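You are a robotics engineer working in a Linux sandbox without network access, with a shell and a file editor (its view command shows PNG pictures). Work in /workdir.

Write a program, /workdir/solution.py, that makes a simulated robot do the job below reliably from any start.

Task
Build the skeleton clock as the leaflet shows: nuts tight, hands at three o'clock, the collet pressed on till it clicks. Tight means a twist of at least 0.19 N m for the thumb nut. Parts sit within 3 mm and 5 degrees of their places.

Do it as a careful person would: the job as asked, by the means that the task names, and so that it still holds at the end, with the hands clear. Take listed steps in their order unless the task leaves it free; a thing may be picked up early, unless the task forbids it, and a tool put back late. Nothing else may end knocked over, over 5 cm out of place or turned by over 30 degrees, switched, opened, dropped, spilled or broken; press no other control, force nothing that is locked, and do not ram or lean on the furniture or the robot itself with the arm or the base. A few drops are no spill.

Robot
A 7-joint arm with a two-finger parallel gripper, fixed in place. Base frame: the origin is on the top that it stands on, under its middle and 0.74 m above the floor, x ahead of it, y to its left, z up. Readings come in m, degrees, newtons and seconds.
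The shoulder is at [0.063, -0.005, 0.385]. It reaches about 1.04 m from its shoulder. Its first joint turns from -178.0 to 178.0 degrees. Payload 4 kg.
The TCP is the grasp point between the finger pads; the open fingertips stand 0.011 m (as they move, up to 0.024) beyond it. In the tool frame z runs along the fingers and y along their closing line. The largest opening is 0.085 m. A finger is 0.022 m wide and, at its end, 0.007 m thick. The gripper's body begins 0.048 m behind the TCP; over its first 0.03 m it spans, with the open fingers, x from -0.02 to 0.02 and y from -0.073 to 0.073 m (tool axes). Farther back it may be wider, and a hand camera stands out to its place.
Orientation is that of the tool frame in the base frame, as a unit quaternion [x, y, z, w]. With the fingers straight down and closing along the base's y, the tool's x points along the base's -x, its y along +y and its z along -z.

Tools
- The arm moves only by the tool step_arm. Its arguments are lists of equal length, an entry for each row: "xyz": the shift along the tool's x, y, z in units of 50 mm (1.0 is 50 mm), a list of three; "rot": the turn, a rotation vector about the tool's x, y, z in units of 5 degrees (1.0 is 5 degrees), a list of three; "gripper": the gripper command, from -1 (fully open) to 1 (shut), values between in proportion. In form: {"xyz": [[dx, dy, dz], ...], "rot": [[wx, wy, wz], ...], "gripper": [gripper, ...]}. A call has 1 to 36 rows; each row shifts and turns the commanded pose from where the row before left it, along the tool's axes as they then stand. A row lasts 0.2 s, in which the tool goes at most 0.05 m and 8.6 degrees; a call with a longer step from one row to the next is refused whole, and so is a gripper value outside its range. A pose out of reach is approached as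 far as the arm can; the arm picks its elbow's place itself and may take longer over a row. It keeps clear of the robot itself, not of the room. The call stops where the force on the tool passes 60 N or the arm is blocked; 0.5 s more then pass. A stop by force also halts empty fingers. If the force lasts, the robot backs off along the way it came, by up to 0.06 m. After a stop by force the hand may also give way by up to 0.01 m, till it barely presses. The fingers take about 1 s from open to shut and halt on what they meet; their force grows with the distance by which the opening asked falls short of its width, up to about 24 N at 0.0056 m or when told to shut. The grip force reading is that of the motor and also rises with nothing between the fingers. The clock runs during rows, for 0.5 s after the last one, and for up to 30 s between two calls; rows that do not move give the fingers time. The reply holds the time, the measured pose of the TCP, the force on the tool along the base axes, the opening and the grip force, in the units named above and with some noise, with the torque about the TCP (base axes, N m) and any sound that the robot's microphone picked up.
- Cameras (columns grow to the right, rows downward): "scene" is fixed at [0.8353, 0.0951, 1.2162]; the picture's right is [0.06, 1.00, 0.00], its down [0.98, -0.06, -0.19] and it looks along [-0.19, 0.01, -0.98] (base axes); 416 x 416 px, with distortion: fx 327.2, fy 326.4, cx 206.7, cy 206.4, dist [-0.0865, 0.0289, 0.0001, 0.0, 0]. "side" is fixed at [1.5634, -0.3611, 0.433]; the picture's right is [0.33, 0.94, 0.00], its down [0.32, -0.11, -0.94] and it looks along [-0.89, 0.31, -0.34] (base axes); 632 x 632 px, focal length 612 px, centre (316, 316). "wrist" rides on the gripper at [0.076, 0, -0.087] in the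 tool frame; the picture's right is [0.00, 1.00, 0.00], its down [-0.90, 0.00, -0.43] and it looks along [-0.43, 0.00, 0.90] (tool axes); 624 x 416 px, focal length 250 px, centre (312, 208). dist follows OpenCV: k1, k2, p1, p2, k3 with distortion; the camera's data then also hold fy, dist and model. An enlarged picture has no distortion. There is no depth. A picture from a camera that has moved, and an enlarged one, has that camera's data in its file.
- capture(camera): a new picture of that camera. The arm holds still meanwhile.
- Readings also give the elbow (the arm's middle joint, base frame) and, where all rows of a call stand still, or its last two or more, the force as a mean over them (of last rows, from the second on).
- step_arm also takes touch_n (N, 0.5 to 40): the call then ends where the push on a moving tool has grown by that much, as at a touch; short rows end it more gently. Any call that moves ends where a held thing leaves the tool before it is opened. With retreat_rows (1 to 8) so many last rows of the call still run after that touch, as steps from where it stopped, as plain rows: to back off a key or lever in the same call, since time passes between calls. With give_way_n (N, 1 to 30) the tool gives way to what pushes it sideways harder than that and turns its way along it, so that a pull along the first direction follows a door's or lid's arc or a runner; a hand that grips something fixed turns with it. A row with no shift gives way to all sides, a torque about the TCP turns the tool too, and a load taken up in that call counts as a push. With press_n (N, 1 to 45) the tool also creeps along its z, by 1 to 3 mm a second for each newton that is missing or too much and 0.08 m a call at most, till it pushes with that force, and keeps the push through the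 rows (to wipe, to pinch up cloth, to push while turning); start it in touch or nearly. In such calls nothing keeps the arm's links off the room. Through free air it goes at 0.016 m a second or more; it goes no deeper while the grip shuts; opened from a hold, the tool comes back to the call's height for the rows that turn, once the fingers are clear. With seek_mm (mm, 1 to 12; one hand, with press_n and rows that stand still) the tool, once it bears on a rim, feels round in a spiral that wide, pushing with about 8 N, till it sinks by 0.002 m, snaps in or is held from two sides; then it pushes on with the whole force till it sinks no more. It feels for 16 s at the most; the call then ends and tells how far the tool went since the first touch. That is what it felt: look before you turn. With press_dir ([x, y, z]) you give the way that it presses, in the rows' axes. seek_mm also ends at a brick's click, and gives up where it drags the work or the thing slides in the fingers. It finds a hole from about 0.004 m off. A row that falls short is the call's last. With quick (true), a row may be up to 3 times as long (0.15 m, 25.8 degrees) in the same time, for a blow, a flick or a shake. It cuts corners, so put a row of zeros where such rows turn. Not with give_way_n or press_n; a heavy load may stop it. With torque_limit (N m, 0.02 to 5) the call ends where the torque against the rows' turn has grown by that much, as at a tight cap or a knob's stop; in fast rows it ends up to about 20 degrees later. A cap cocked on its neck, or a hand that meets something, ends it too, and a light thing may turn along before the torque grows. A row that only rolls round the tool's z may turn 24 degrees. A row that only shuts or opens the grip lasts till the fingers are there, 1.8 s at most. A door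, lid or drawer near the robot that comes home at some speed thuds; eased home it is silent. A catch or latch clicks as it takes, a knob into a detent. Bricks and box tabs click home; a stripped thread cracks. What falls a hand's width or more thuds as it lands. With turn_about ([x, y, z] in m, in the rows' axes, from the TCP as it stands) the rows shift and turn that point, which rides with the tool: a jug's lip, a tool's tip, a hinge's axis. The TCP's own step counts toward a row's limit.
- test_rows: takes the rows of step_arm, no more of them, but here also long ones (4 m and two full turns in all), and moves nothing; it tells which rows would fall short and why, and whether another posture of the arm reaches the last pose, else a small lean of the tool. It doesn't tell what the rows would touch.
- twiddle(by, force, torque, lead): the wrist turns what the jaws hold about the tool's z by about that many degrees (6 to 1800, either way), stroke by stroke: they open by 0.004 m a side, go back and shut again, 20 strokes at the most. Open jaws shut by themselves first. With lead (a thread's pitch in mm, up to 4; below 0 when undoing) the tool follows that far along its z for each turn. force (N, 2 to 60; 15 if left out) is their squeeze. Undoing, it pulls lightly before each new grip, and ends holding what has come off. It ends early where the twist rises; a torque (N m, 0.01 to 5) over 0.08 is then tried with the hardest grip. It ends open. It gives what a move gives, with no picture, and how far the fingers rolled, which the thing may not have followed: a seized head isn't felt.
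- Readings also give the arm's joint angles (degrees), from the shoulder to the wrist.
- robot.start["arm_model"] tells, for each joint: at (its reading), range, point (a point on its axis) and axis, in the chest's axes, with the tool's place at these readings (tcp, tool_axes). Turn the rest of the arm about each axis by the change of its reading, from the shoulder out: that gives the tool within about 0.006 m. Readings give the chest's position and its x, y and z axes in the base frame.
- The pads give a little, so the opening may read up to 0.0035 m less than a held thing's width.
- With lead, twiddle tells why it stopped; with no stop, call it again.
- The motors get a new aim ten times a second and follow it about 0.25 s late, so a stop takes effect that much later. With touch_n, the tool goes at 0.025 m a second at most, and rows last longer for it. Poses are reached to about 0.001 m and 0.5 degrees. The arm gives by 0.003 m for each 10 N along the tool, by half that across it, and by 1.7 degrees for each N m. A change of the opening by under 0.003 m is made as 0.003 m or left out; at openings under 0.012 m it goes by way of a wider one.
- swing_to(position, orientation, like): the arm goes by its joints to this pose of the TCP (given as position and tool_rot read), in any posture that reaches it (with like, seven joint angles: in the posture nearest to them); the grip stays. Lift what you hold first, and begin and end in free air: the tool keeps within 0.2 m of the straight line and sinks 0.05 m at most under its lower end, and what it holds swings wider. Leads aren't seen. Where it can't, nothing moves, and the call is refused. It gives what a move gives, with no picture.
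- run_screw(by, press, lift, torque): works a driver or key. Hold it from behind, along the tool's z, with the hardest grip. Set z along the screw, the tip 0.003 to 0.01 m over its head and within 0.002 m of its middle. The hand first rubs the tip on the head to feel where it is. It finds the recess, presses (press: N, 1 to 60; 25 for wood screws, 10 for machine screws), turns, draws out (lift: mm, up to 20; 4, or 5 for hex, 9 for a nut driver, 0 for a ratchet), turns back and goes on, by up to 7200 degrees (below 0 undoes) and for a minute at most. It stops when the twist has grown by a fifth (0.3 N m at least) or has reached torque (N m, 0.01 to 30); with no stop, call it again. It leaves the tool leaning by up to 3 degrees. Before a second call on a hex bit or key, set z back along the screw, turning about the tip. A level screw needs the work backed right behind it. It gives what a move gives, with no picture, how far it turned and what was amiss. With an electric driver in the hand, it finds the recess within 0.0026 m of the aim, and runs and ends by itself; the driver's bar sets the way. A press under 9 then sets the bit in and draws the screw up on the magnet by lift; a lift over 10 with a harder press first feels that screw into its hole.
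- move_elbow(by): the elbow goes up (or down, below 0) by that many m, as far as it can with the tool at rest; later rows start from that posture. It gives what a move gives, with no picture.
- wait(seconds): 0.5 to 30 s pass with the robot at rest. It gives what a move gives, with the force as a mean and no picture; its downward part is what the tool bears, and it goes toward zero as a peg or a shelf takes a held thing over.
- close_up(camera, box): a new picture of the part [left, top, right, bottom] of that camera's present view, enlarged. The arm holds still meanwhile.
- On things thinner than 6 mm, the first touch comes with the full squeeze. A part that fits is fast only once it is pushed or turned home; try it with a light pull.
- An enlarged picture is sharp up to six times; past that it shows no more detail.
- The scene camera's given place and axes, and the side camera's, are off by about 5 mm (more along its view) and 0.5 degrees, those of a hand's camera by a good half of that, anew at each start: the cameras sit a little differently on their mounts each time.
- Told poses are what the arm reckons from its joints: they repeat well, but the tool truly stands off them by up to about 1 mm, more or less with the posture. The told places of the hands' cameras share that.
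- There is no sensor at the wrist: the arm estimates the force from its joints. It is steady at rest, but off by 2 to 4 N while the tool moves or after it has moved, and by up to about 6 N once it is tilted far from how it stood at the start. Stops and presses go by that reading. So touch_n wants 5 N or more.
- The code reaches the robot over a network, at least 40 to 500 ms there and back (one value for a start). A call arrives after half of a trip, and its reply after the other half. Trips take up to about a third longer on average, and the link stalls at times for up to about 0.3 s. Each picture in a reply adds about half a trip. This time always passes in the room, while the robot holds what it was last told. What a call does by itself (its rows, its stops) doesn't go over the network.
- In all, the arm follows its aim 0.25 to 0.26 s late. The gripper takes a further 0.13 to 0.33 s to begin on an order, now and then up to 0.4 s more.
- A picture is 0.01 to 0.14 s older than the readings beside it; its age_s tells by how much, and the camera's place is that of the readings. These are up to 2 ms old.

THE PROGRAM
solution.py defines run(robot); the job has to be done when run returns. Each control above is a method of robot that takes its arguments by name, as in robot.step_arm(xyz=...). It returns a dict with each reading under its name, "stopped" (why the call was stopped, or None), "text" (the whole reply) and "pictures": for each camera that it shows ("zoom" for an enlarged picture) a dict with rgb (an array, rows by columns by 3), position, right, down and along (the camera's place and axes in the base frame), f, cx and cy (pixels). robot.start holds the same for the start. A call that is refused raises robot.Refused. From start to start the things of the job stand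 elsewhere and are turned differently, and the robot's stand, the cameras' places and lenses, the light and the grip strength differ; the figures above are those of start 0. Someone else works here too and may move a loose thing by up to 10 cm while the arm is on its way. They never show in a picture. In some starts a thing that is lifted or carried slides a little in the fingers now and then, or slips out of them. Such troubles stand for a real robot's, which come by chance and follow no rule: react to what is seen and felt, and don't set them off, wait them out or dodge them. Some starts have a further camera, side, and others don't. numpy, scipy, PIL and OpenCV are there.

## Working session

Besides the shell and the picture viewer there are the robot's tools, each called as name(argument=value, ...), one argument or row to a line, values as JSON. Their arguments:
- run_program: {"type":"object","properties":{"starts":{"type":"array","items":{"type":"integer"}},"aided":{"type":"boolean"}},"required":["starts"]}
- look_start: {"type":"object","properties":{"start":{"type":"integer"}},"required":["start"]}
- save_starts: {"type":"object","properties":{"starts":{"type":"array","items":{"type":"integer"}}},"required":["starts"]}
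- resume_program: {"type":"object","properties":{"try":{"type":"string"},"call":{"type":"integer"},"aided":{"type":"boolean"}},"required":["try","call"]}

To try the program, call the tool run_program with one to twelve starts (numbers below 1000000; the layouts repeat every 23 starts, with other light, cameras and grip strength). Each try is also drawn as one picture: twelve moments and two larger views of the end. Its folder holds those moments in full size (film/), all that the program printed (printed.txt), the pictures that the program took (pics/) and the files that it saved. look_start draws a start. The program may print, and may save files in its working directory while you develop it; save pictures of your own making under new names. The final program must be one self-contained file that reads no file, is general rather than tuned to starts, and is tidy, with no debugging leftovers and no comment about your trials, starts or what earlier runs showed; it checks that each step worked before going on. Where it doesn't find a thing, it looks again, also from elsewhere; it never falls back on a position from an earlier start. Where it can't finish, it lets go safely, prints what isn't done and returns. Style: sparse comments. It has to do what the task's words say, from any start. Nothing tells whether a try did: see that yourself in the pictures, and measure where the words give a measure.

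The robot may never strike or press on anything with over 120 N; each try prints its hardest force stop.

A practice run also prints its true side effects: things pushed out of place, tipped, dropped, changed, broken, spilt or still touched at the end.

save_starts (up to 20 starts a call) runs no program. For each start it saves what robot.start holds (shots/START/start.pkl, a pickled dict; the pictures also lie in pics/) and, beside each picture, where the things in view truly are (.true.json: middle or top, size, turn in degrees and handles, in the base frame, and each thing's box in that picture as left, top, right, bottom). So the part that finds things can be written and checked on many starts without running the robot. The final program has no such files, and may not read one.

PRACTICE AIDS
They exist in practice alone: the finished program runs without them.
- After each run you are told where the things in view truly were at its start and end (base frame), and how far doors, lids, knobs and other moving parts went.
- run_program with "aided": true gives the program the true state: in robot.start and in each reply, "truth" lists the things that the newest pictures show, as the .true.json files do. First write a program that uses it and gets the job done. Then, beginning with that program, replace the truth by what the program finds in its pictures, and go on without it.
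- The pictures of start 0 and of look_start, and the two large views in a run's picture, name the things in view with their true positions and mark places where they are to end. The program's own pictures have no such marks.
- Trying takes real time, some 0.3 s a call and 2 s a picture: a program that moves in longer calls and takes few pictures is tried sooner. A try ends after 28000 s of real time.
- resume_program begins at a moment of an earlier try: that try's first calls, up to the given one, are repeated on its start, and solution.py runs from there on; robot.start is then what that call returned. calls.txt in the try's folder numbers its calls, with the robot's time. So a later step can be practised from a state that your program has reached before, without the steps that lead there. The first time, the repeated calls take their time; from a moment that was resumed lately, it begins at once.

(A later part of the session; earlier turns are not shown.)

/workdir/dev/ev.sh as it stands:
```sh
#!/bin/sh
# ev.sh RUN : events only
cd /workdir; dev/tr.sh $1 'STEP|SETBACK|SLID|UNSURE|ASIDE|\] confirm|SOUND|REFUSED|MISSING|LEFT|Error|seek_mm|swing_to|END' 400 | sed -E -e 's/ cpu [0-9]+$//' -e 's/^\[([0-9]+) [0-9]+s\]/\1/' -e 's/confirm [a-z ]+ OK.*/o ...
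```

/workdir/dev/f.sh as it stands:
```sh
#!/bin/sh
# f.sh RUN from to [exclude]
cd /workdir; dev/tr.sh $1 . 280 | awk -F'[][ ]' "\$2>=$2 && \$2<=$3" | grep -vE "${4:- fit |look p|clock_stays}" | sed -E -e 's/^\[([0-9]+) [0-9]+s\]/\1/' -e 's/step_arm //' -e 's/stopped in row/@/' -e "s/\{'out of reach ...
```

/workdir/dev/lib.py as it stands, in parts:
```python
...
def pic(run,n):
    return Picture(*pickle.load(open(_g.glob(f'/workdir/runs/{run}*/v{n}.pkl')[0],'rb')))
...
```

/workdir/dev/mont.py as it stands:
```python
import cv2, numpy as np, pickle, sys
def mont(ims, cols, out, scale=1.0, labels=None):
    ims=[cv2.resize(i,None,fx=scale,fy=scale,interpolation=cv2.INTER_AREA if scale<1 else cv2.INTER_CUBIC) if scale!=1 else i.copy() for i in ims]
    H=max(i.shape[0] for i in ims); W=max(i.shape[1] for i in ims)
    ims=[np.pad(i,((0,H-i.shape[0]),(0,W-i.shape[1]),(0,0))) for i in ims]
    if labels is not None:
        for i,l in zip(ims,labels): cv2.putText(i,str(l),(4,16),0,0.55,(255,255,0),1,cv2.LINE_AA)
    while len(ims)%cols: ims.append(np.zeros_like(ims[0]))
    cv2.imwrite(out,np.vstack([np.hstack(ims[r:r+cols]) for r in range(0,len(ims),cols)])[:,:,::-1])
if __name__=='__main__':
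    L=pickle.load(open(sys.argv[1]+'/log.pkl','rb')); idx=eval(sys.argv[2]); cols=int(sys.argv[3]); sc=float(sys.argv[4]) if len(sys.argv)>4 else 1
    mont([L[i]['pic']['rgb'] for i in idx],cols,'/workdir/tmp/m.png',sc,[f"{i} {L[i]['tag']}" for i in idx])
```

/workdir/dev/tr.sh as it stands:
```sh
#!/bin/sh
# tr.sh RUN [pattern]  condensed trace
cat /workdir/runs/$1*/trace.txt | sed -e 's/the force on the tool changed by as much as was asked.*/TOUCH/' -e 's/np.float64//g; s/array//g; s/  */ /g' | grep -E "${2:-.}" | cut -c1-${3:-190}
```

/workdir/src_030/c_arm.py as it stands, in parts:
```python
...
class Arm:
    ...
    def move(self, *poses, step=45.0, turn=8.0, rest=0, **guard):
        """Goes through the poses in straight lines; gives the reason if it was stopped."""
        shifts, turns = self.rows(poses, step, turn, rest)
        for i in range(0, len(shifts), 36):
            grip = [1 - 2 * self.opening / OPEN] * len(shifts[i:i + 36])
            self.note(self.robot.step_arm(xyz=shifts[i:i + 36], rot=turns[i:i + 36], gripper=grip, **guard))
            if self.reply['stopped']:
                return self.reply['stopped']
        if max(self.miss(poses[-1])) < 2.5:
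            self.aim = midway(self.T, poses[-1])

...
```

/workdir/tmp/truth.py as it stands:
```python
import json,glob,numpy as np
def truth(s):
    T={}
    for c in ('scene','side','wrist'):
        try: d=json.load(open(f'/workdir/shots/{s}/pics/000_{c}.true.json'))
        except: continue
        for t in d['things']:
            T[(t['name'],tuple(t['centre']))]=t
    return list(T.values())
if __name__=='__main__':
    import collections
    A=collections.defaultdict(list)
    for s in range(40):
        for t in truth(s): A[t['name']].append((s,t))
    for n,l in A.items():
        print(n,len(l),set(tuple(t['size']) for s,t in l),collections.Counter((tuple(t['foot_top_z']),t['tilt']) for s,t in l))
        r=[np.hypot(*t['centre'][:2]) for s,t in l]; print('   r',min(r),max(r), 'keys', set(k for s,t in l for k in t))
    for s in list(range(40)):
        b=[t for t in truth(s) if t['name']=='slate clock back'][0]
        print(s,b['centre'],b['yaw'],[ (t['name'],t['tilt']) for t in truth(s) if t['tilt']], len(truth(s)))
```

run_program(
  starts=[12,34,82,40,16,19,27,45],
)

```text
start 12: the program ran to its end; ended at 843 s after 339 calls; force stops 0; side effects: none; picture: runs/030_start12/film.png
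truly, at the start (base frame, m): slate clock back middle [0.497, -0.023, 0.054], turned 63.0 degrees; clock pillar middle [0.183, -0.052, 0.008], turned -134.0 degrees; clock pillar middle [0.305, -0.109, 0.033], turned 114.0 degrees; clock pillar middle [0.255, -0.055, 0.033], turned 161.0 degrees; clock pillar middle [0.358, -0.124, 0.033], turned 28.0 degrees; spring barrel middle [0.557, 0.199, 0.033], turned 45.0 degrees; large copper gear middle [0.616, 0.12, 0.033], turned -74.0 degrees; small brass gear middle [0.681, 0.062, 0.033], turned 45.0 degrees; steel escape gear middle [0.813, 0.307, 0.024], turned 77.0 degrees; pallet anchor middle [0.752, 0.191, 0.033], turned -52.0 degrees; pierced clock plate middle [0.223, -0.22, 0.023], turned 45.0 degrees; clock bell middle [0.313, -0.356, 0.023], turned 45.0 degrees; chapter ring middle [0.679, 0.283, 0.015], turned 45.0 degrees; hour hand middle [0.769, 0.061, 0.014], turned -66.0 degrees; minute hand middle [0.821, 0.211, 0.014], turned 45.0 degrees; thumb nut middle [0.392, -0.232, 0.015], turned -172.0 degrees
truly, at the end (base frame, m): slate clock back middle [0.497, -0.023, 0.054], turned 63.0 degrees; clock pillar middle [0.627, -0.023, 0.04], turned -121.0 degrees; clock pillar middle [0.475, 0.053, 0.04], turned 162.0 degrees; clock pillar middle [0.575, -0.128, 0.04], turned 149.0 degrees; clock pillar middle [0.423, -0.051, 0.04], turned 61.0 degrees; spring barrel middle [0.569, -0.059, 0.04], turned 17.0 degrees; large copper gear middle [0.53, -0.04, 0.04], turned -83.0 degrees; small brass gear middle [0.513, -0.005, 0.04], turned 34.0 degrees; steel escape gear middle [0.8, 0.355, 0.021], turned -68.0 degrees; pallet anchor middle [0.752, 0.191, 0.033], turned -53.0 degrees; pierced clock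 plate middle [0.223, -0.22, 0.023], turned 45.0 degrees; clock bell middle [0.313, -0.356, 0.023], turned 45.0 degrees; chapter ring middle [0.679, 0.283, 0.015], turned 45.0 degrees; hour hand middle [0.769, 0.061, 0.014], turned -66.0 degrees; minute hand middle [0.821, 0.211, 0.014], turned 45.0 degrees; thumb nut middle [0.392, -0.232, 0.015], turned -172.0 degrees
Not done: escape gear, anchor, plate, bell, nut, ring, hour hand, minute hand, collet

start 34: the program ran to its end; ended at 1077 s after 335 calls; force stops 0; side effects: skel escape on the floor; picture: runs/030_start34/film.png
truly, at the start (base frame, m): slate clock back middle [0.545, -0.071, 0.054], turned -124.0 degrees; clock pillar middle [0.304, -0.097, 0.033], turned 133.0 degrees; clock pillar middle [0.347, -0.221, 0.033], turned 48.0 degrees; clock pillar middle [0.193, -0.116, 0.007], turned 47.0 degrees; clock pillar middle [0.347, -0.155, 0.033], turned -166.0 degrees; spring barrel middle [0.593, 0.164, 0.033], turned 45.0 degrees; large copper gear middle [0.66, 0.097, 0.033], turned 45.0 degrees; small brass gear middle [0.716, 0.026, 0.033], turned 45.0 degrees; steel escape gear middle [0.944, 0.192, 0.024], turned -68.0 degrees; pallet anchor middle [0.757, 0.113, 0.033], turned 45.0 degrees; pierced clock plate middle [0.25, -0.264, 0.023], turned 46.0 degrees; clock bell middle [0.343, -0.398, 0.023], turned 46.0 degrees; chapter ring middle [0.693, 0.241, 0.015], turned -137.0 degrees; hour hand middle [0.863, 0.073, 0.014], turned 114.0 degrees; minute hand middle [0.857, 0.176, 0.014], turned 45.0 degrees; thumb nut middle [0.381, -0.243, 0.015], turned -134.0 degrees
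truly, at the end (base frame, m): slate clock back middle [0.545, -0.071, 0.054], turned -124.0 degrees; clock pillar middle [0.482, 0.042, 0.04], turned 173.0 degrees; clock pillar middle [0.557, -0.149, 0.04], turned 59.0 degrees; clock pillar middle [0.416, -0.053, 0.04], turned 59.0 degrees; clock pillar middle [0.622, -0.054, 0.04], turned -155.0 degrees; spring barrel middle [0.479, -0.026, 0.04], turned 41.0 degrees; large copper gear middle [0.515, -0.051, 0.04], turned 26.0 degrees; small brass gear middle [0.527, -0.088, 0.04], turned 26.0 degrees; steel escape gear middle [0.557, -0.639, -0.725], turned -81.0 degrees; pallet anchor middle [0.757, 0.113, 0.033], turned 45.0 degrees; pierced clock plate middle [0.25, -0.264, 0.023], turned 46.0 degrees; clock bell middle [0.343, -0.398, 0.023], turned 46.0 degrees; chapter ring middle [0.693, 0.241, 0.015], turned -137.0 degrees; hour hand middle [0.863, 0.073, 0.014], turned 114.0 degrees; minute hand middle [0.857, 0.176, 0.014], turned 45.0 degrees; thumb nut middle [0.381, -0.243, 0.015], turned -134.0 degrees
Not done: escape gear, anchor, plate, bell, nut, ring, hour hand, minute hand, collet

start 82: the program ran to its end; ended at 1097 s after 380 calls; force stops 0; side effects: none; picture: runs/030_start82/film.png
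truly, at the start (base frame, m): slate clock back middle [0.515, -0.034, 0.054], turned 45.0 degrees; clock pillar middle [0.221, -0.086, 0.008], turned 46.0 degrees; clock pillar middle [0.412, -0.278, 0.033], turned 170.0 degrees; clock pillar middle [0.281, -0.088, 0.033], turned -145.0 degrees; clock pillar middle [0.317, -0.123, 0.033], turned -134.0 degrees; spring barrel middle [0.593, 0.164, 0.033], turned 45.0 degrees; large copper gear middle [0.66, 0.097, 0.033], turned 45.0 degrees; small brass gear middle [0.74, 0.009, 0.033], turned -156.0 degrees; steel escape gear middle [0.909, 0.253, 0.024], turned 61.0 degrees; pallet anchor middle [0.788, 0.145, 0.033], turned 118.0 degrees; pierced clock plate middle [0.258, -0.255, 0.023], turned 45.0 degrees; clock bell middle [0.641, -0.175, 0.014], turned 67.0 degrees; chapter ring middle [0.714, 0.248, 0.015], turned 45.0 degrees; hour hand middle [0.897, 0.077, 0.007], turned -143.0 degrees; minute hand middle [0.857, 0.176, 0.014], turned 45.0 degrees; thumb nut middle [0.39, -0.237, 0.015], turned -135.0 degrees
truly, at the end (base frame, m): slate clock back middle [0.515, -0.034, 0.054], turned 45.0 degrees; clock pillar middle [0.639, -0.076, 0.04], turned 164.0 degrees; clock pillar middle [0.557, -0.158, 0.04], turned -174.0 degrees; clock pillar middle [0.518, 0.045, 0.04], turned -131.0 degrees; clock pillar middle [0.437, -0.037, 0.04], turned -104.0 degrees; spring barrel middle [0.572, -0.091, 0.04], turned 14.0 degrees; large copper gear middle [0.541, -0.06, 0.04], turned 45.0 degrees; small brass gear middle [0.537, -0.022, 0.04], turned 174.0 degrees; steel escape gear middle [0.502, -0.022, 0.04], turned 43.0 degrees; pallet anchor middle [0.483, -0.002, 0.04], turned 45.0 degrees; pierced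 clock plate middle [0.538, -0.056, 0.066], turned 45.0 degrees; clock bell middle [0.442, 0.039, 0.05], turned 105.0 degrees; chapter ring middle [0.541, -0.06, 0.074], turned 45.0 degrees; hour hand middle [0.897, 0.077, 0.007], turned -143.0 degrees; minute hand middle [0.857, 0.176, 0.014], turned 45.0 degrees; thumb nut middle [0.39, -0.237, 0.015], turned -135.0 degrees
Not done: hour hand, minute hand, collet

start 40: the program ran to its end; ended at 902 s after 362 calls; force stops 0; side effects: none; picture: runs/030_start40/film.png
truly, at the start (base frame, m): slate clock back middle [0.494, 0.042, 0.054], turned 136.0 degrees; clock pillar middle [0.489, -0.203, 0.033], turned -171.0 degrees; clock pillar middle [0.705, -0.097, 0.033], turned -138.0 degrees; clock pillar middle [0.537, -0.187, 0.033], turned -175.0 degrees; clock pillar middle [0.667, -0.088, 0.033], turned 142.0 degrees; spring barrel middle [0.265, 0.101, 0.033], turned 131.0 degrees; large copper gear middle [0.337, 0.164, 0.033], turned 131.0 degrees; small brass gear middle [0.411, 0.215, 0.033], turned 131.0 degrees; steel escape gear middle [0.32, 0.421, 0.033], turned -11.0 degrees; pallet anchor middle [0.307, 0.31, 0.033], turned 117.0 degrees; pierced clock plate middle [0.68, -0.237, 0.023], turned 135.0 degrees; clock bell middle [0.815, -0.146, 0.023], turned 135.0 degrees; chapter ring middle [0.172, 0.246, 0.015], turned -8.0 degrees; hour hand middle [0.372, 0.334, 0.014], turned 132.0 degrees; minute hand middle [0.271, 0.365, 0.014], turned 131.0 degrees; thumb nut middle [0.621, -0.117, 0.015], turned 121.0 degrees
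truly, at the end (base frame, m): slate clock back middle [0.494, 0.042, 0.054], turned 136.0 degrees; clock pillar middle [0.416, 0.044, 0.04], turned -156.0 degrees; clock pillar middle [0.534, 0.166, 0.04], turned -108.0 degrees; clock pillar middle [0.498, -0.037, 0.04], turned -174.0 degrees; clock pillar middle [0.617, 0.084, 0.04], turned 143.0 degrees; spring barrel middle [0.55, 0.099, 0.04], turned 133.0 degrees; large copper gear middle [0.519, 0.068, 0.04], turned 88.0 degrees; small brass gear middle [0.481, 0.063, 0.04], turned 118.0 degrees; steel escape gear middle [0.481, 0.029, 0.04], turned 2.0 degrees; pallet anchor middle [0.462, 0.009, 0.04], turned 136.0 degrees; pierced clock plate middle [0.516, 0.064, 0.066], turned 136.0 degrees; clock bell middle [0.421, -0.032, 0.05], turned 120.0 degrees; chapter ring middle [0.519, 0.068, 0.074], turned 135.0 degrees; hour hand middle [0.509, 0.079, 0.084], turned 45.0 degrees; minute hand middle [0.501, 0.049, 0.093], turned 134.0 degrees; thumb nut middle [0.621, -0.117, 0.015], turned 121.0 degrees

start 16: the program ran to its end; ended at 1013 s after 407 calls; force stops 0; side effects: none; picture: runs/030_start16/film.png
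truly, at the start (base frame, m): slate clock back middle [0.514, -0.041, 0.054], turned 47.0 degrees; clock pillar middle [0.284, -0.099, 0.033], turned 30.0 degrees; clock pillar middle [0.426, -0.262, 0.033], turned 30.0 degrees; clock pillar middle [0.177, -0.059, 0.024], turned -153.0 degrees; clock pillar middle [0.383, -0.186, 0.033], turned -89.0 degrees; spring barrel middle [0.593, 0.164, 0.033], turned 45.0 degrees; large copper gear middle [0.66, 0.097, 0.033], turned 45.0 degrees; small brass gear middle [0.716, 0.026, 0.033], turned 45.0 degrees; steel escape gear middle [0.918, 0.221, 0.024], turned 65.0 degrees; pallet anchor middle [0.757, 0.113, 0.033], turned 45.0 degrees; pierced clock plate middle [0.258, -0.255, 0.023], turned 45.0 degrees; clock bell middle [0.349, -0.391, 0.023], turned 45.0 degrees; chapter ring middle [0.739, 0.267, 0.015], turned 36.0 degrees; hour hand middle [0.814, 0.07, 0.014], turned 64.0 degrees; minute hand middle [0.857, 0.176, 0.014], turned 45.0 degrees; thumb nut middle [0.39, -0.237, 0.015], turned -135.0 degrees
truly, at the end (base frame, m): slate clock back middle [0.514, -0.041, 0.054], turned 47.0 degrees; clock pillar middle [0.515, 0.038, 0.04], turned 77.0 degrees; clock pillar middle [0.559, -0.163, 0.04], turned 32.0 degrees; clock pillar middle [0.638, -0.079, 0.04], turned -111.0 degrees; clock pillar middle [0.435, -0.046, 0.04], turned -88.0 degrees; spring barrel middle [0.573, -0.096, 0.04], turned 32.0 degrees; large copper gear middle [0.541, -0.066, 0.04], turned 47.0 degrees; small brass gear middle [0.535, -0.028, 0.04], turned 17.0 degrees; steel escape gear middle [0.501, -0.028, 0.04], turned 45.0 degrees; pallet anchor middle [0.481, -0.009, 0.04], turned 47.0 degrees; pierced clock plate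 middle [0.537, -0.062, 0.066], turned 47.0 degrees; clock bell middle [0.439, 0.03, 0.05], turned 107.0 degrees; chapter ring middle [0.541, -0.066, 0.074], turned 47.0 degrees; hour hand middle [0.552, -0.054, 0.084], turned -43.0 degrees; minute hand middle [0.522, -0.047, 0.093], turned 46.0 degrees; thumb nut middle [0.39, -0.237, 0.015], turned -135.0 degrees

start 19: the program ran to its end; ended at 1032 s after 444 calls; force stops 0; side effects: none; picture: runs/030_start19/film.png
truly, at the start (base frame, m): slate clock back middle [0.494, -0.057, 0.054], turned 45.0 degrees; clock pillar middle [0.171, -0.118, 0.024], turned -89.0 degrees; clock pillar middle [0.386, -0.337, 0.033], turned -161.0 degrees; clock pillar middle [0.291, -0.094, 0.033], turned -13.0 degrees; clock pillar middle [0.37, -0.133, 0.033], turned 46.0 degrees; spring barrel middle [0.593, 0.164, 0.033], turned 45.0 degrees; large copper gear middle [0.677, 0.093, 0.033], turned -169.0 degrees; small brass gear middle [0.738, 0.016, 0.033], turned 47.0 degrees; steel escape gear middle [0.956, 0.212, 0.024], turned -143.0 degrees; pallet anchor middle [0.757, 0.111, 0.033], turned 137.0 degrees; pierced clock plate middle [0.254, -0.252, 0.023], turned 46.0 degrees; clock bell middle [0.346, -0.387, 0.023], turned 46.0 degrees; chapter ring middle [0.714, 0.247, 0.015], turned 45.0 degrees; hour hand middle [0.867, 0.062, 0.014], turned -63.0 degrees; minute hand middle [0.857, 0.176, 0.014], turned 45.0 degrees; thumb nut middle [0.386, -0.232, 0.015], turned -134.0 degrees
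truly, at the end (base frame, m): slate clock back middle [0.494, -0.057, 0.054], turned 45.0 degrees; clock pillar middle [0.617, -0.099, 0.04], turned -40.0 degrees; clock pillar middle [0.535, -0.181, 0.04], turned -146.0 degrees; clock pillar middle [0.497, 0.022, 0.04], turned 32.0 degrees; clock pillar middle [0.415, -0.06, 0.04], turned 75.0 degrees; spring barrel middle [0.551, -0.114, 0.04], turned 14.0 degrees; large copper gear middle [0.52, -0.083, 0.04], turned -171.0 degrees; small brass gear middle [0.515, -0.044, 0.04], turned 15.0 degrees; steel escape gear middle [0.481, -0.044, 0.04], turned -155.0 degrees; pallet anchor middle [0.462, -0.025, 0.04], turned 45.0 degrees; pierced clock plate middle [0.517, -0.08, 0.066], turned 45.0 degrees; clock bell middle [0.421, 0.017, 0.05], turned 121.0 degrees; chapter ring middle [0.52, -0.083, 0.074], turned 45.0 degrees; hour hand middle [0.531, -0.072, 0.084], turned -45.0 degrees; minute hand middle [0.501, -0.064, 0.093], turned 45.0 degrees; thumb nut middle [0.386, -0.232, 0.015], turned -134.0 degrees

start 27: the program ran to its end; ended at 1167 s after 351 calls; force stops 0; side effects: skel escape on the floor; picture: runs/030_start27/film.png
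truly, at the start (base frame, m): slate clock back middle [0.516, -0.058, 0.054], turned -141.0 degrees; clock pillar middle [0.247, -0.082, 0.033], turned 135.0 degrees; clock pillar middle [0.36, -0.22, 0.033], turned 90.0 degrees; clock pillar middle [0.265, -0.054, 0.033], turned 98.0 degrees; clock pillar middle [0.322, -0.104, 0.033], turned -109.0 degrees; spring barrel middle [0.573, 0.198, 0.033], turned 48.0 degrees; large copper gear middle [0.644, 0.135, 0.033], turned 48.0 degrees; small brass gear middle [0.7, 0.056, 0.033], turned 98.0 degrees; steel escape gear middle [0.696, -0.051, 0.024], turned 146.0 degrees; pallet anchor middle [0.787, 0.194, 0.033], turned -174.0 degrees; pierced clock plate middle [0.216, -0.234, 0.023], turned 45.0 degrees; clock bell middle [0.306, -0.37, 0.023], turned 45.0 degrees; chapter ring middle [0.69, 0.288, 0.015], turned 48.0 degrees; hour hand middle [0.874, 0.155, 0.014], turned -30.0 degrees; minute hand middle [0.836, 0.224, 0.014], turned 48.0 degrees; thumb nut middle [0.383, -0.252, 0.015], turned 139.0 degrees
truly, at the end (base frame, m): slate clock back middle [0.516, -0.058, 0.054], turned -141.0 degrees; clock pillar middle [0.397, -0.005, 0.04], turned 144.0 degrees; clock pillar middle [0.505, -0.136, 0.04], turned 100.0 degrees; clock pillar middle [0.487, 0.069, 0.04], turned 77.0 degrees; clock pillar middle [0.595, -0.063, 0.04], turned -85.0 degrees; spring barrel middle [0.464, 0.004, 0.04], turned 40.0 degrees; large copper gear middle [0.493, -0.03, 0.04], turned 37.0 degrees; small brass gear middle [0.494, -0.069, 0.04], turned 52.0 degrees; steel escape gear middle [1.19, -0.495, -0.719], turned -98.0 degrees; pallet anchor middle [0.787, 0.194, 0.033], turned -174.0 degrees; pierced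 clock plate middle [0.216, -0.234, 0.023], turned 45.0 degrees; clock bell middle [0.306, -0.37, 0.023], turned 45.0 degrees; chapter ring middle [0.69, 0.288, 0.015], turned 48.0 degrees; hour hand middle [0.874, 0.155, 0.014], turned -30.0 degrees; minute hand middle [0.836, 0.224, 0.014], turned 48.0 degrees; thumb nut middle [0.383, -0.252, 0.015], turned 139.0 degrees
Not done: escape gear, anchor, plate, bell, nut, ring, hour hand, minute hand, collet

start 45: the program ran to its end; ended at 866 s after 366 calls; force stops 0; side effects: none; picture: runs/030_start45/film.png
truly, at the start (base frame, m): slate clock back middle [0.535, -0.016, 0.054], turned 43.0 degrees; clock pillar middle [0.234, -0.063, 0.024], turned 57.0 degrees; clock pillar middle [0.4, -0.279, 0.033], turned 114.0 degrees; clock pillar middle [0.333, -0.026, 0.033], turned -67.0 degrees; clock pillar middle [0.411, -0.142, 0.033], turned 148.0 degrees; spring barrel middle [0.628, 0.2, 0.033], turned 45.0 degrees; large copper gear middle [0.695, 0.132, 0.033], turned 45.0 degrees; small brass gear middle [0.752, 0.062, 0.033], turned 45.0 degrees; steel escape gear middle [0.681, 0.023, 0.024], turned -43.0 degrees; pallet anchor middle [0.78, 0.169, 0.033], turned 47.0 degrees; pierced clock plate middle [0.293, -0.22, 0.023], turned 45.0 degrees; clock bell middle [0.384, -0.356, 0.023], turned 45.0 degrees; chapter ring middle [0.753, 0.328, 0.015], turned 43.0 degrees; hour hand middle [0.897, 0.064, 0.005], turned 111.0 degrees; minute hand middle [0.892, 0.211, 0.014], turned 45.0 degrees; thumb nut middle [0.441, -0.209, 0.015], turned 2.0 degrees
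truly, at the end (base frame, m): slate clock back middle [0.535, -0.016, 0.054], turned 43.0 degrees; clock pillar middle [0.657, -0.062, 0.04], turned 55.0 degrees; clock pillar middle [0.572, -0.14, 0.04], turned 127.0 degrees; clock pillar middle [0.457, -0.016, 0.04], turned -84.0 degrees; clock pillar middle [0.541, 0.063, 0.04], turned -169.0 degrees; spring barrel middle [0.59, -0.075, 0.04], turned 44.0 degrees; large copper gear middle [0.56, -0.042, 0.04], turned 28.0 degrees; small brass gear middle [0.557, -0.003, 0.04], turned -2.0 degrees; steel escape gear middle [0.523, -0.003, 0.04], turned -16.0 degrees; pallet anchor middle [0.504, 0.018, 0.04], turned 43.0 degrees; pierced clock plate middle [0.557, -0.039, 0.066], turned 43.0 degrees; clock bell middle [0.465, 0.061, 0.05], turned 118.0 degrees; chapter ring middle [0.561, -0.043, 0.074], turned 43.0 degrees; hour hand middle [0.571, -0.032, 0.084], turned -47.0 degrees; minute hand middle [0.542, -0.023, 0.093], turned 43.0 degrees; thumb nut middle [0.441, -0.209, 0.015], turned 2.0 degrees
```

```bash
cd /workdir; for s in 12 34 27 82; do echo "== $s"; dev/ev.sh 030_start$s 70 | cut -c1-2300; done
```

```text
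== 12
0 pillar;11 MISSING ['pillar'] ok;pil pil 87 pillar;91 ASIDE;104 !no rest for the pillar here;104 pillar held;pil bar cop bra 200 escape gear;213 !escape gear slipped out;213 escape gear;217 !escape gear is not where it was;223 !no way to take the escape gear;223 escape gear;227 !no way to take the escape gear;227 escape gear;231 !no way to take the escape gear;231 escape gear;235 !no way to take the escape gear;235 escape gear;239 !no way to take the escape gear;239 escape gear;243 !no way to take the escape gear;243 escape gear;247 !no way to take the escape gear;247 escape gear;251 !no way to take the escape gear;251 escape gear;255 !escape gear is not where it was;257 MISSING ['escape gear'];268 MISSING ['escape gear'];274 !escape gear is not where it was;278 !escape gear is not where it was;282 !escape gear is not where it was;286 !escape gear is not where it was;288 !escape gear is not where it was;292 !escape gear is not where it was;302 MISSING ['escape gear'];306 !escape gear is not where it was;310 !escape gear is not where it was;315 !escape gear is not where it was;319 !escape gear is not where it was;323 !escape gear is not where it was;338 !no way to take the escape gear;339 END cpu 382 mem 381;
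== 34
0 pillar;11 MISSING ['pillar'] ok;pil pil 80 pillar;84 ASIDE;pil bar cop bra 182 escape gear;184 ASIDE;205 escape gear;206 SOUND thud;207 !escape gear is not where it was;209 MISSING ['escape gear'];226 !escape gear is not where it was;232 !escape gear is not where it was;236 !escape gear is not where it was;240 !escape gear is not where it was;244 !escape gear is not where it was;246 !escape gear is not where it was;257 MISSING ['escape gear'];260 !escape gear is not where it was;264 !escape gear is not where it was;278 !escape gear is not where it was;280 !escape gear is not where it was;284 !escape gear is not where it was;288 !escape gear is not where it was;290 !escape gear is not where it was;294 !escape gear is not where it was;296 MISSING ['escape gear'];298 MISSING ['escape gear'];300 MISSING ['escape gear'];306 !escape gear is not where it was;308 MISSING ['escape gear'];310 MISSING ['escape gear'];316 !escape gear is not where it was;318 MISSING ['escape gear'];320 MISSING ['escape gear'];326 !escape gear is not where it was;333 !escape gear is not where it was;335 END cpu 591 mem 368;
== 27
pil pil pil pil bar 124 copper gear;139 gauged copper gear [-0.3 0.3 3.1] [0.2 0.3 2.7] 0.57 SLID  ok;bra 166 escape gear;177 !escape gear slipped out;177 escape gear;178 SOUND thud, thud;191 !escape gear is not where it was;197 !escape gear is not where it was;207 MISSING ['escape gear'];213 !escape gear is not where it was;217 !escape gear is not where it was;219 !escape gear is not where it was;223 !escape gear is not where it was;226 !escape gear is not where it was;231 !escape gear is not where it was;241 MISSING ['escape gear'];243 !escape gear is not where it was;248 !escape gear is not where it was;252 !escape gear is not where it was;256 !escape gear is not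 where it was;260 !escape gear is not where it was;264 !escape gear is not where it was;274 MISSING ['escape gear'];278 !escape gear is not where it was;282 !escape gear is not where it was;284 !escape gear is not where it was;288 !escape gear is not where it was;291 !escape gear is not where it was;296 !escape gear is not where it was;298 MISSING ['escape gear'];300 MISSING ['escape gear'];304 !escape gear is not where it was;306 MISSING ['escape gear'];312 !escape gear is not where it was;318 !escape gear is not where it was;324 !escape gear is not where it was;330 !escape gear is not where it was;336 !escape gear is not where it was;343 !escape gear is not where it was;345 MISSING ['escape gear'];347 MISSING ['escape gear'];349 MISSING ['escape gear'];351 END cpu 634 mem 381;
== 82
0 pillar;11 MISSING ['pillar'] ok;pil pil 81 pillar;85 ASIDE;pil bar cop bra esc anc pla 244 bell;253 !bell slipped out;bel 284 nut;293 !nut slipped out;nut rin 339 hour hand;343 !no way to take the hour hand;343 hour hand;347 !no way to take the hour hand;347 hour hand;351 !no way to take the hour hand;351 hour hand;355 !no way to take the hour hand;355 hour hand;359 !no way to take the hour hand;359 hour hand;363 !no way to take the hour hand;363 hour hand;367 !no way to take the hour hand;367 hour hand;371 !no way to take the hour hand;371 hour hand;375 !no way to take the hour hand;375 hour hand;379 !no way to take the hour hand;380 END cpu 378 mem 386;
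```

```bash
cd /workdir; echo 12; dev/f.sh 030_start12 202 224 ' fit |look p|clock_stays' 170; echo 34;  dev/f.sh 030_start34 184 207 ' fit |look p|clock_stays' 170; echo 27; dev/f.sh 030_start27 168 180 ' fit |look p|clock_stays' 170; echo 82;  dev/f.sh 030_start82 340 344 ' fit |look p|clock_stays' 170
```

```text
12
202 identified 1s escape gear [812.7 307. -0. ] lean 0 0.85 1
202 grasp 1.2s cost 13.4 [ 22.3 808.4 61.5 -15.1 20. -0. ] -> [ -1.9 416. 77.1 -9. 20. -0. ] hold at [-3. -0. -3.] 
203 8 [795.3 303.9 93.9] F [-2.4 0.3 0. ] w 31.8 [ 25 74 0 39 9 49 -22] 
204 grasp 0.9s cost 13.2 [ 22.3 808.6 60.2 -15.1 20. -0. ] -> [ -2.1 416. 77.1 5.8 20. -0. ] hold at [-3. 0. -3.] 
205 3 [802.2 305.3 75.3] F [-0.7 -1.2 -0.1] w 19.2 [ 24 77 0 35 9 50 -22] 
206 3 [801.9 306. 76.6] F [-0.5 -1.1 -1.1] w 19.2 [ 24 76 -1 36 8 49 -22] 
207 5 T [807. 306.5 60. ] F [-1.7 -2.4 -0.9] w 18.9 [ 24 79 -1 33 8 49 -21] 
208 3 [807.7 307. 59.8] F [-1.2 -2.3 -0.3] w 19.2 [ 24 80 -1 31 8 51 -22] 
209 3 [807.7 307. 59.8] F [-1.3 -2.4 -0.6] w 19.2 [ 24 80 -1 31 8 51 -22] 
210 3 [807.8 307. 61.1] F [-0.4 -1.7 -0.7] w 19.2 [ 24 79 0 32 8 50 -22] 
211 1 [807.8 306.9 61.1] F [ 0. -1.7 0.1] w 11.9 [ 24 79 -1 32 8 50 -21] 
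212 3 [807.9 306.3 82.6] F [ 0.9 -0.6 -0.5] w 11.9 [ 24 77 -1 33 8 51 -21] 
213 21 [793.3 279.5 193.9] F [-1.7 -1.3 1.7] w 0.0 [ 22 64 -1 42 8 55 -19] @ 4: the held thing left the tool; the commanded pose is now the measured one {'stopped in row 
213 SETBACK the escape gear slipped out
213 STEP escape gear cpu 140
214 9 [723.2 344.1 132.7] F [-1.2 -0.5 -0.7] w 59.8 [ 26 65 -5 50 9 50 -12] 
216 9 [730.6 210.3 129.2] F [-0.8 -2. 0.2] w 59.8 [ 17 72 -2 33 2 75 -25] 
217 SETBACK the escape gear is not where it was
218 11 [728.3 222.5 190.5] F [-1.3 -0.8 -0.4] w 59.8 [ 19 69 3 28 -3 84 -56] 
219 discover 22s fallen escape gear:0.57/137@803,333 
220 11 [750.4 271.8 121.4] F [-1. -1.3 -0.4] w 59.8 [ 25 66 2 48 7 52 -32] 
222 9 [726.6 413.8 113.3] F [-0.1 -3.2 2.2] w 59.8 [ 31 74 -6 32 9 59 -10] 
223 identified 3s escape gear [803.6 338.9 36.8] lean 136 0.77 2
223 SETBACK no way to take the escape gear
223 STEP escape gear cpu 177
224 6 [724.7 413. 121. ] F [-1. -3.5 0.7] w 59.8 [ 31 73 -6 34 9 59 -10] 
34
184 identified 0s escape gear [944.2 193.2 -0. ] lean 0 0.89 1
184 grasp 0.9s cost 43.3 [ 12.3 895.7 60.5 0. 40. -0. ] -> [-64.5 551.1 60.5 0. 40. -0. ] hold at [-6. -0. -3.] ASIDE
185 8 [911. 186. 88.3] F [-2.6 2.5 0.7] w 32.0 [ 13 75 4 48 -10 18 7] 
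186 grasp 1.0s cost 43.2 [ 12.3 895.9 59.7 0. 40. -0. ] -> [-64.5 551.1 60.5 0. 40. 0. ] hold at [-6. 0. -3.] ASIDE
187 3 [923.3 189.1 73.2] F [-2.2 0.3 0.4] w 19.2 [ 14 79 5 41 -10 20 6] 
188 3 [924.1 187.9 73.1] F [-2.8 0.7 0.5] w 19.2 [ 14 79 5 41 -10 20 6] 
189 3 [924.1 188. 73.3] F [-2.7 0.8 0.5] w 19.2 [ 14 79 5 41 -10 20 6] 
190 5 T [934.2 191.2 59.5] F [-3.4 0.5 0.7] w 19.2 [ 13 82 5 36 -10 22 6] 
191 3 [935. 190.9 59.7] F [-3.8 0.4 0.6] w 19.2 [ 13 82 5 35 -10 23 6] 
192 3 [935.1 191.1 59.7] F [-3.6 0.5 0.3] w 19.2 [ 14 82 6 35 -10 23 4] 
193 3 [935.1 190.9 59.7] F [-3.5 -0.3 -0.2] w 19.2 [ 14 82 6 35 -10 23 5] 
194 1 [935.1 191. 59.8] F [-3.6 -0.3 -0.2] w 11.6 [ 14 82 6 35 -10 23 5] 
195 3 [934.9 191.5 82.1] F [-2.2 1.6 0.4] w 11.6 [ 14 80 6 36 -10 24 5] 
196 36 [ 296.4 -497.3 170. ] F [-0.8 1.1 2.5] w 11.6 [-69 40 -5 125 -7 -24 8] 
197 5 [ 295.6 -497.4 94.9] F [-2.7 0.7 1.7] w 11.6 [-70 52 -6 124 -6 -36 9] 
198 gauged escape gear [-0.2 0.1 0.5] [-0. -0.1 -0.1] 0.68 
199 3 [ 296.4 -497.7 85.3] F [-2.1 2.3 2.3] w 11.6 [-70 54 -7 124 -5 -37 9] 
200 3 [ 296.4 -497.8 85.4] F [-2.1 2.3 2.2] w 11.6 [-70 54 -7 124 -5 -37 9] 
201 3 [ 297.3 -497.9 86.3] F [-2.4 1.3 1.9] w 11.6 [-70 54 -7 124 -5 -38 8] 
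202 16 T [ 297.1 -498.7 59.6] F [-2.7 0.8 4.8] w 11.6 [-70 58 -6 123 -4 -42 8] @ 9: TOUCH
203 10 T [ 297.2 -498.7 59.6] F [-3. 1.9 4.2] w 11.6 [-70 58 -6 123 -4 -42 8] @ 3: TOUCH
203 release at [498.6 81.1 -1.2]
204 1 [ 297. -498.5 59.5] F [-3. 2. 3.8] w 18.9 [-69 58 -6 123 -4 -40 8] 
205 6 [ 286.9 -477.1 87.1] F [-2.2 0.8 0.3] w 18.9 [-70 53 -6 128 -4 -41 8] 
205 STEP escape gear cpu 146
206 12 [ 217.9 -530.1 129.5] F [-1.2 -0.1 1.9] w 60.5 [-73 50 2 83 -2 47 10] {'heard': 'thud'}
206 SOUND thud
207 SETBACK the escape gear is not where it was
27
168 identified 0s escape gear [695.7 -50.8 -0. ] lean 0 0.84 1
168 grasp 1.3s cost 4.8 [ -4.6 637.8 60.2 -15. 0. -0. ] -> [ -8.8 472.9 76.2 10.7 0. 0. ] hold at [-0. -0. -4.5] 
169 8 [695.7 -49.6 96.4] F [-2.4 0.7 2.5] w 31.4 [ -3 63 4 60 -4 57 -12] 
170 grasp 1.4s cost 4.6 [ -4.6 637.8 61. -15. 0. -0. ] -> [ -8.8 472.9 76.2 10.6 -0. 0. ] hold at [-0. -0. -4.5] 
171 3 [695.1 -50.1 78.6] F [0.8 1. 1.9] w 18.5 [ -3 64 4 61 -5 55 -12] 
172 5 T [695.3 -49.9 60.8] F [ 1.2 -0.4 1.5] w 18.5 [ -3 66 4 61 -4 53 -12] 
173 3 [695.5 -50.8 60.6] F [0.3 0.7 0.6] w 18.5 [ -3 66 4 61 -4 53 -12] 
174 3 [695.5 -50. 61.2] F [-1.8 -0.5 0.8] w 18.5 [ -3 66 4 60 -5 54 -12] 
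175 1 [695.4 -50.1 60.9] F [-0.7 0. 1. ] w 11.8 [ -3 66 4 60 -5 54 -13] 
176 3 [694.9 -50.5 83. ] F [ 0.5 -1. 0.4] w 11.8 [ -3 64 4 61 -5 56 -13] 
177 12 [657.1 -57.6 190. ] F [-1. 0.5 0.3] w 0.0 [-4 50 3 69 -3 61 -8] @ 5: the held thing left the tool; the commanded pose is now the measured one {'stopped in row 5': 
177 SETBACK the escape gear slipped out
177 STEP escape gear cpu 119
178 11 [ 464.6 -148.3 205.4] F [0.8 1.2 0.8] w 40.0 [-20 31 0 106 0 43 14] {'heard': 'thud, thud'}
178 SOUND thud, thud
180 16 [500. -19.4 204.6] F [-1. -0.2 -0.4] w 40.0 [ 10 33 18 104 -14 45 -56] 
82
340 13 [816.6 19.7 105.3] F [-0.8 -1.1 1.2] w 59.9 [ 4 70 0 43 9 54 -34] 
342 19 [814.9 122.7 99.3] F [-0.5 -0.4 0.5] w 59.9 [ 1 74 -20 38 14 56 25] 
343 identified 13s hour hand [906.5 91.3 6.1] lean 90 1.10 2
343 SETBACK no way to take the hour hand
343 STEP hour hand cpu 234
344 6 [812.7 122.6 106.4] F [ 0. -1.6 -0.1] w 59.9 [ 0 73 -20 39 14 56 25] 
```

View /workdir/runs/030_start34/film.png

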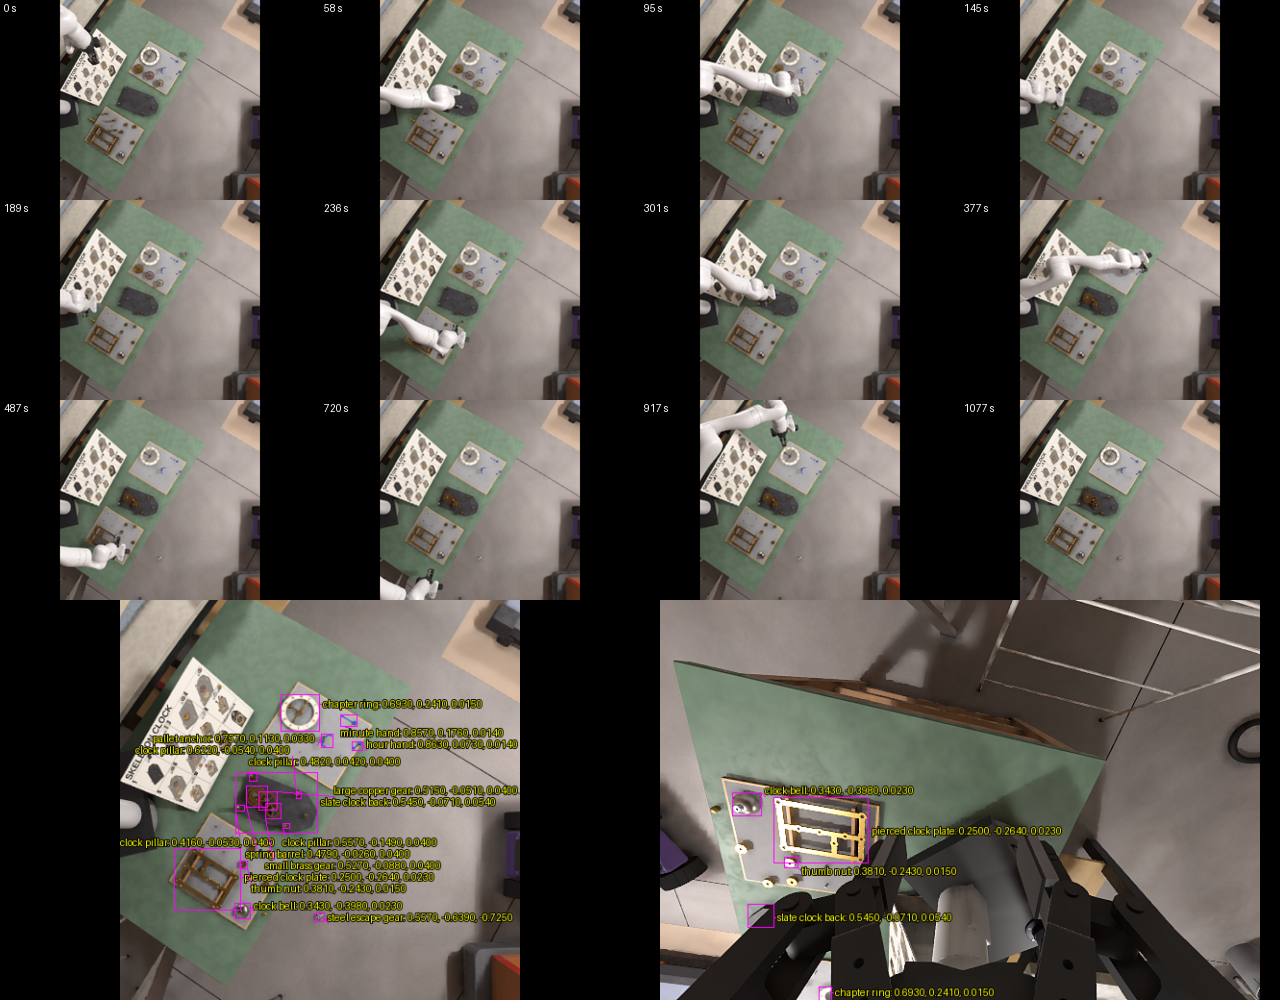

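```bash
cd /workdir; for d in runs/02[5-9]_* runs/030_*; do r=$(basename $d); [ -f $d/trace.txt ] && dev/tr.sh $r . 260 | grep -v ' fit ' | grep -B2 'slipped out' | grep -E 'step_arm|slipped' | sed -E -e 's/F \[[^]]*\] //; s/\[ ?-?[0-9]+( -?[0-9]+){6}\]//; s/: the held.*//; s/step_arm//; s/stopped in//; s/SETBACK the//' | tr '\n' ' ' | sed "s/slipped out/\n/g" | sed "s/^/${r#0} /" | cut -c1-170; done | grep '\[' 
```

```text
25_start25 [194 425s]  36 [682.3 3.4 189.7] w 0.0   row 10 [194 425s]  anchor 
25_start36 [144 284s]  15 [598. 52.5 184.3] w 0.0   row 7 [144 284s]  barrel 
27_start24 [451 1008s]  1 [578.7 88.2 33.9] w 12.9  {'hardest press of base, trunk or arm so far': '51 N'} [452 1009s]  3 [579.2 89. 54.8] w 0.0   row 3 [452 1009s]  coll
27_start25 [258 632s]  36 [640.7 -13.8 190.5] w 0.0   row 14 [258 632s]  anchor 
27_start36 [117 269s]  26 [ 281.1 -350.9 175.7] w 0.0   row 8 [117 269s]  pillar 
27_start38 [295 692s]  12 [692.8 69.8 184.7] w 0.0   row 6 [295 692s]  brass gear 
27_start38  [415 1017s]  3 [765.6 298.9 58.7] w 6.0   [416 1019s]  18 [749.2 240.4 177.8] w 0.0   row 5 [416 1019s]  ring 
28_start44 [310 698s]  3 [ 774.5 -114.1 82.1] w 11.2   [311 699s]  14 [ 773.8 -113.7 89.3] w 0.0   row 1 [311 699s]  escape gear 
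28_start44  [556 1800s]  3 [ 281.7 -551.6 58. ] w 8.8   [557 1801s]  16 {'touch_n': 8} [ 282.6 -552.4 55.5] w 0.0   row 4: TOUCH [557 1801s]  nut 
28_start44  [641 1996s]  16 {'touch_n': 8} [ 156.6 -546.8 46.7] w 0.0   row 7: TOUCH [642 1998s]  12 {'touch_n': 8} [ 156.3 -547.1 46.8] w 0.0   row 3: TOUCH [642 1998s] 
28_start56 [270 546s]  13 [ 377.2 -202.1 156.3] w 0.0   row 5 [270 546s]  nut 
28_start56  [310 840s]  16 [ 491.9 -226.7 156.9] w 0.0   row 6 [310 840s]  nut 
28_start56  [319 858s]  3 [ 415.9 -373.1 57.9] w 23.7   [320 858s]  18 [ 416. -373.2 66. ] w 0.0   row 1 [320 858s]  nut 
28_start56  [362 1144s]  3 [ 357.5 -198. 57.4] w 24.8   [363 1147s]  18 [ 261.1 -517.8 99.4] w 0.0   row 14 [363 1147s]  nut 
28_start56  [428 1612s]  nut 
28_start59 [154 328s]  13 [622.8 33.4 184.8] w 0.0   row 6 [154 328s]  copper gear 
29_start16 [217 451s]  3 [750.4 118.5 91.1] w 12.0   [218 452s]  16 [731.8 106.4 191. ] w 0.0   row 4 [218 452s]  anchor 
29_start27 [255 549s]  3 [ 305.6 -369.5 75.4] w 14.1   [256 550s]  18 [ 305.8 -369.3 172.1] w 0.0   row 3 [256 550s]  bell 
30_start12 [212 409s]  3 [807.9 306.3 82.6] w 11.9   [213 410s]  21 [793.3 279.5 193.9] w 0.0   row 4 [213 410s]  escape gear 
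30_start16 [353 908s]  1 [871.3 158.2 37.8] w 14.1   [354 910s]  3 [870.9 158.2 59.5] w 0.0   row 3 [354 910s]  minute hand 
30_start19 [265 520s]  3 [ 272.9 -270.9 65.6] w 11.8   [266 521s]  17 [ 347.1 -251.6 150.9] w 0.0   row 6 [266 521s]  plate 
30_start27 [176 335s]  3 [694.9 -50.5 83. ] w 11.8   [177 337s]  12 [657.1 -57.6 190. ] w 0.0   row 5 [177 337s]  escape gear 
30_start45 [269 688s]  3 [733.9 310.3 59.4] w 6.0   [270 690s]  20 [730.9 286.7 158.7] w 0.0   row 4 [270 690s]  ring 
30_start82 [252 486s]  3 [ 640.7 -174. 67.6] w 14.0   [253 488s]  16 [ 626.1 -145.4 176.3] w 0.0   row 4 [253 488s]  bell 
30_start82  [292 587s]  1 [ 472.8 -262.8 36. ] w 24.5   [293 588s]  3 [ 473.1 -263. 57.9] w 0.0   row 3 [293 588s]  nut 
```

```bash
cd /workdir; cat > /tmp/v.py <<'E'
exec(open('/workdir/dev/lib.py').read())
ims=[]
for run,n,c,h in (('030_start12',220,(803,335,20),60),('030_start12',222,(803,335,20),60),('030_start82',340,(900,82,6),45),('030_start82',342,(900,82,6),45),('030_start34',198,(306,-519,50),50)):
    import glob
    ns=sorted(int(f.split('/v')[-1][:-4]) for f in glob.glob(f'/workdir/runs/{run}/v*.pkl')); n=min(k for k in ns if k>=n)
    p=pic(run,n); ims.append(cv2.resize(p.rgb,(450,300)))
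p=pic('030_start34',209); ims.append(cv2.resize(p.rgb,(450,300)))
mont(ims,3,'/workdir/tmp/m.png',1,['']*len(ims))
E
python3 /tmp/v.py
```

```text
(no output)
```

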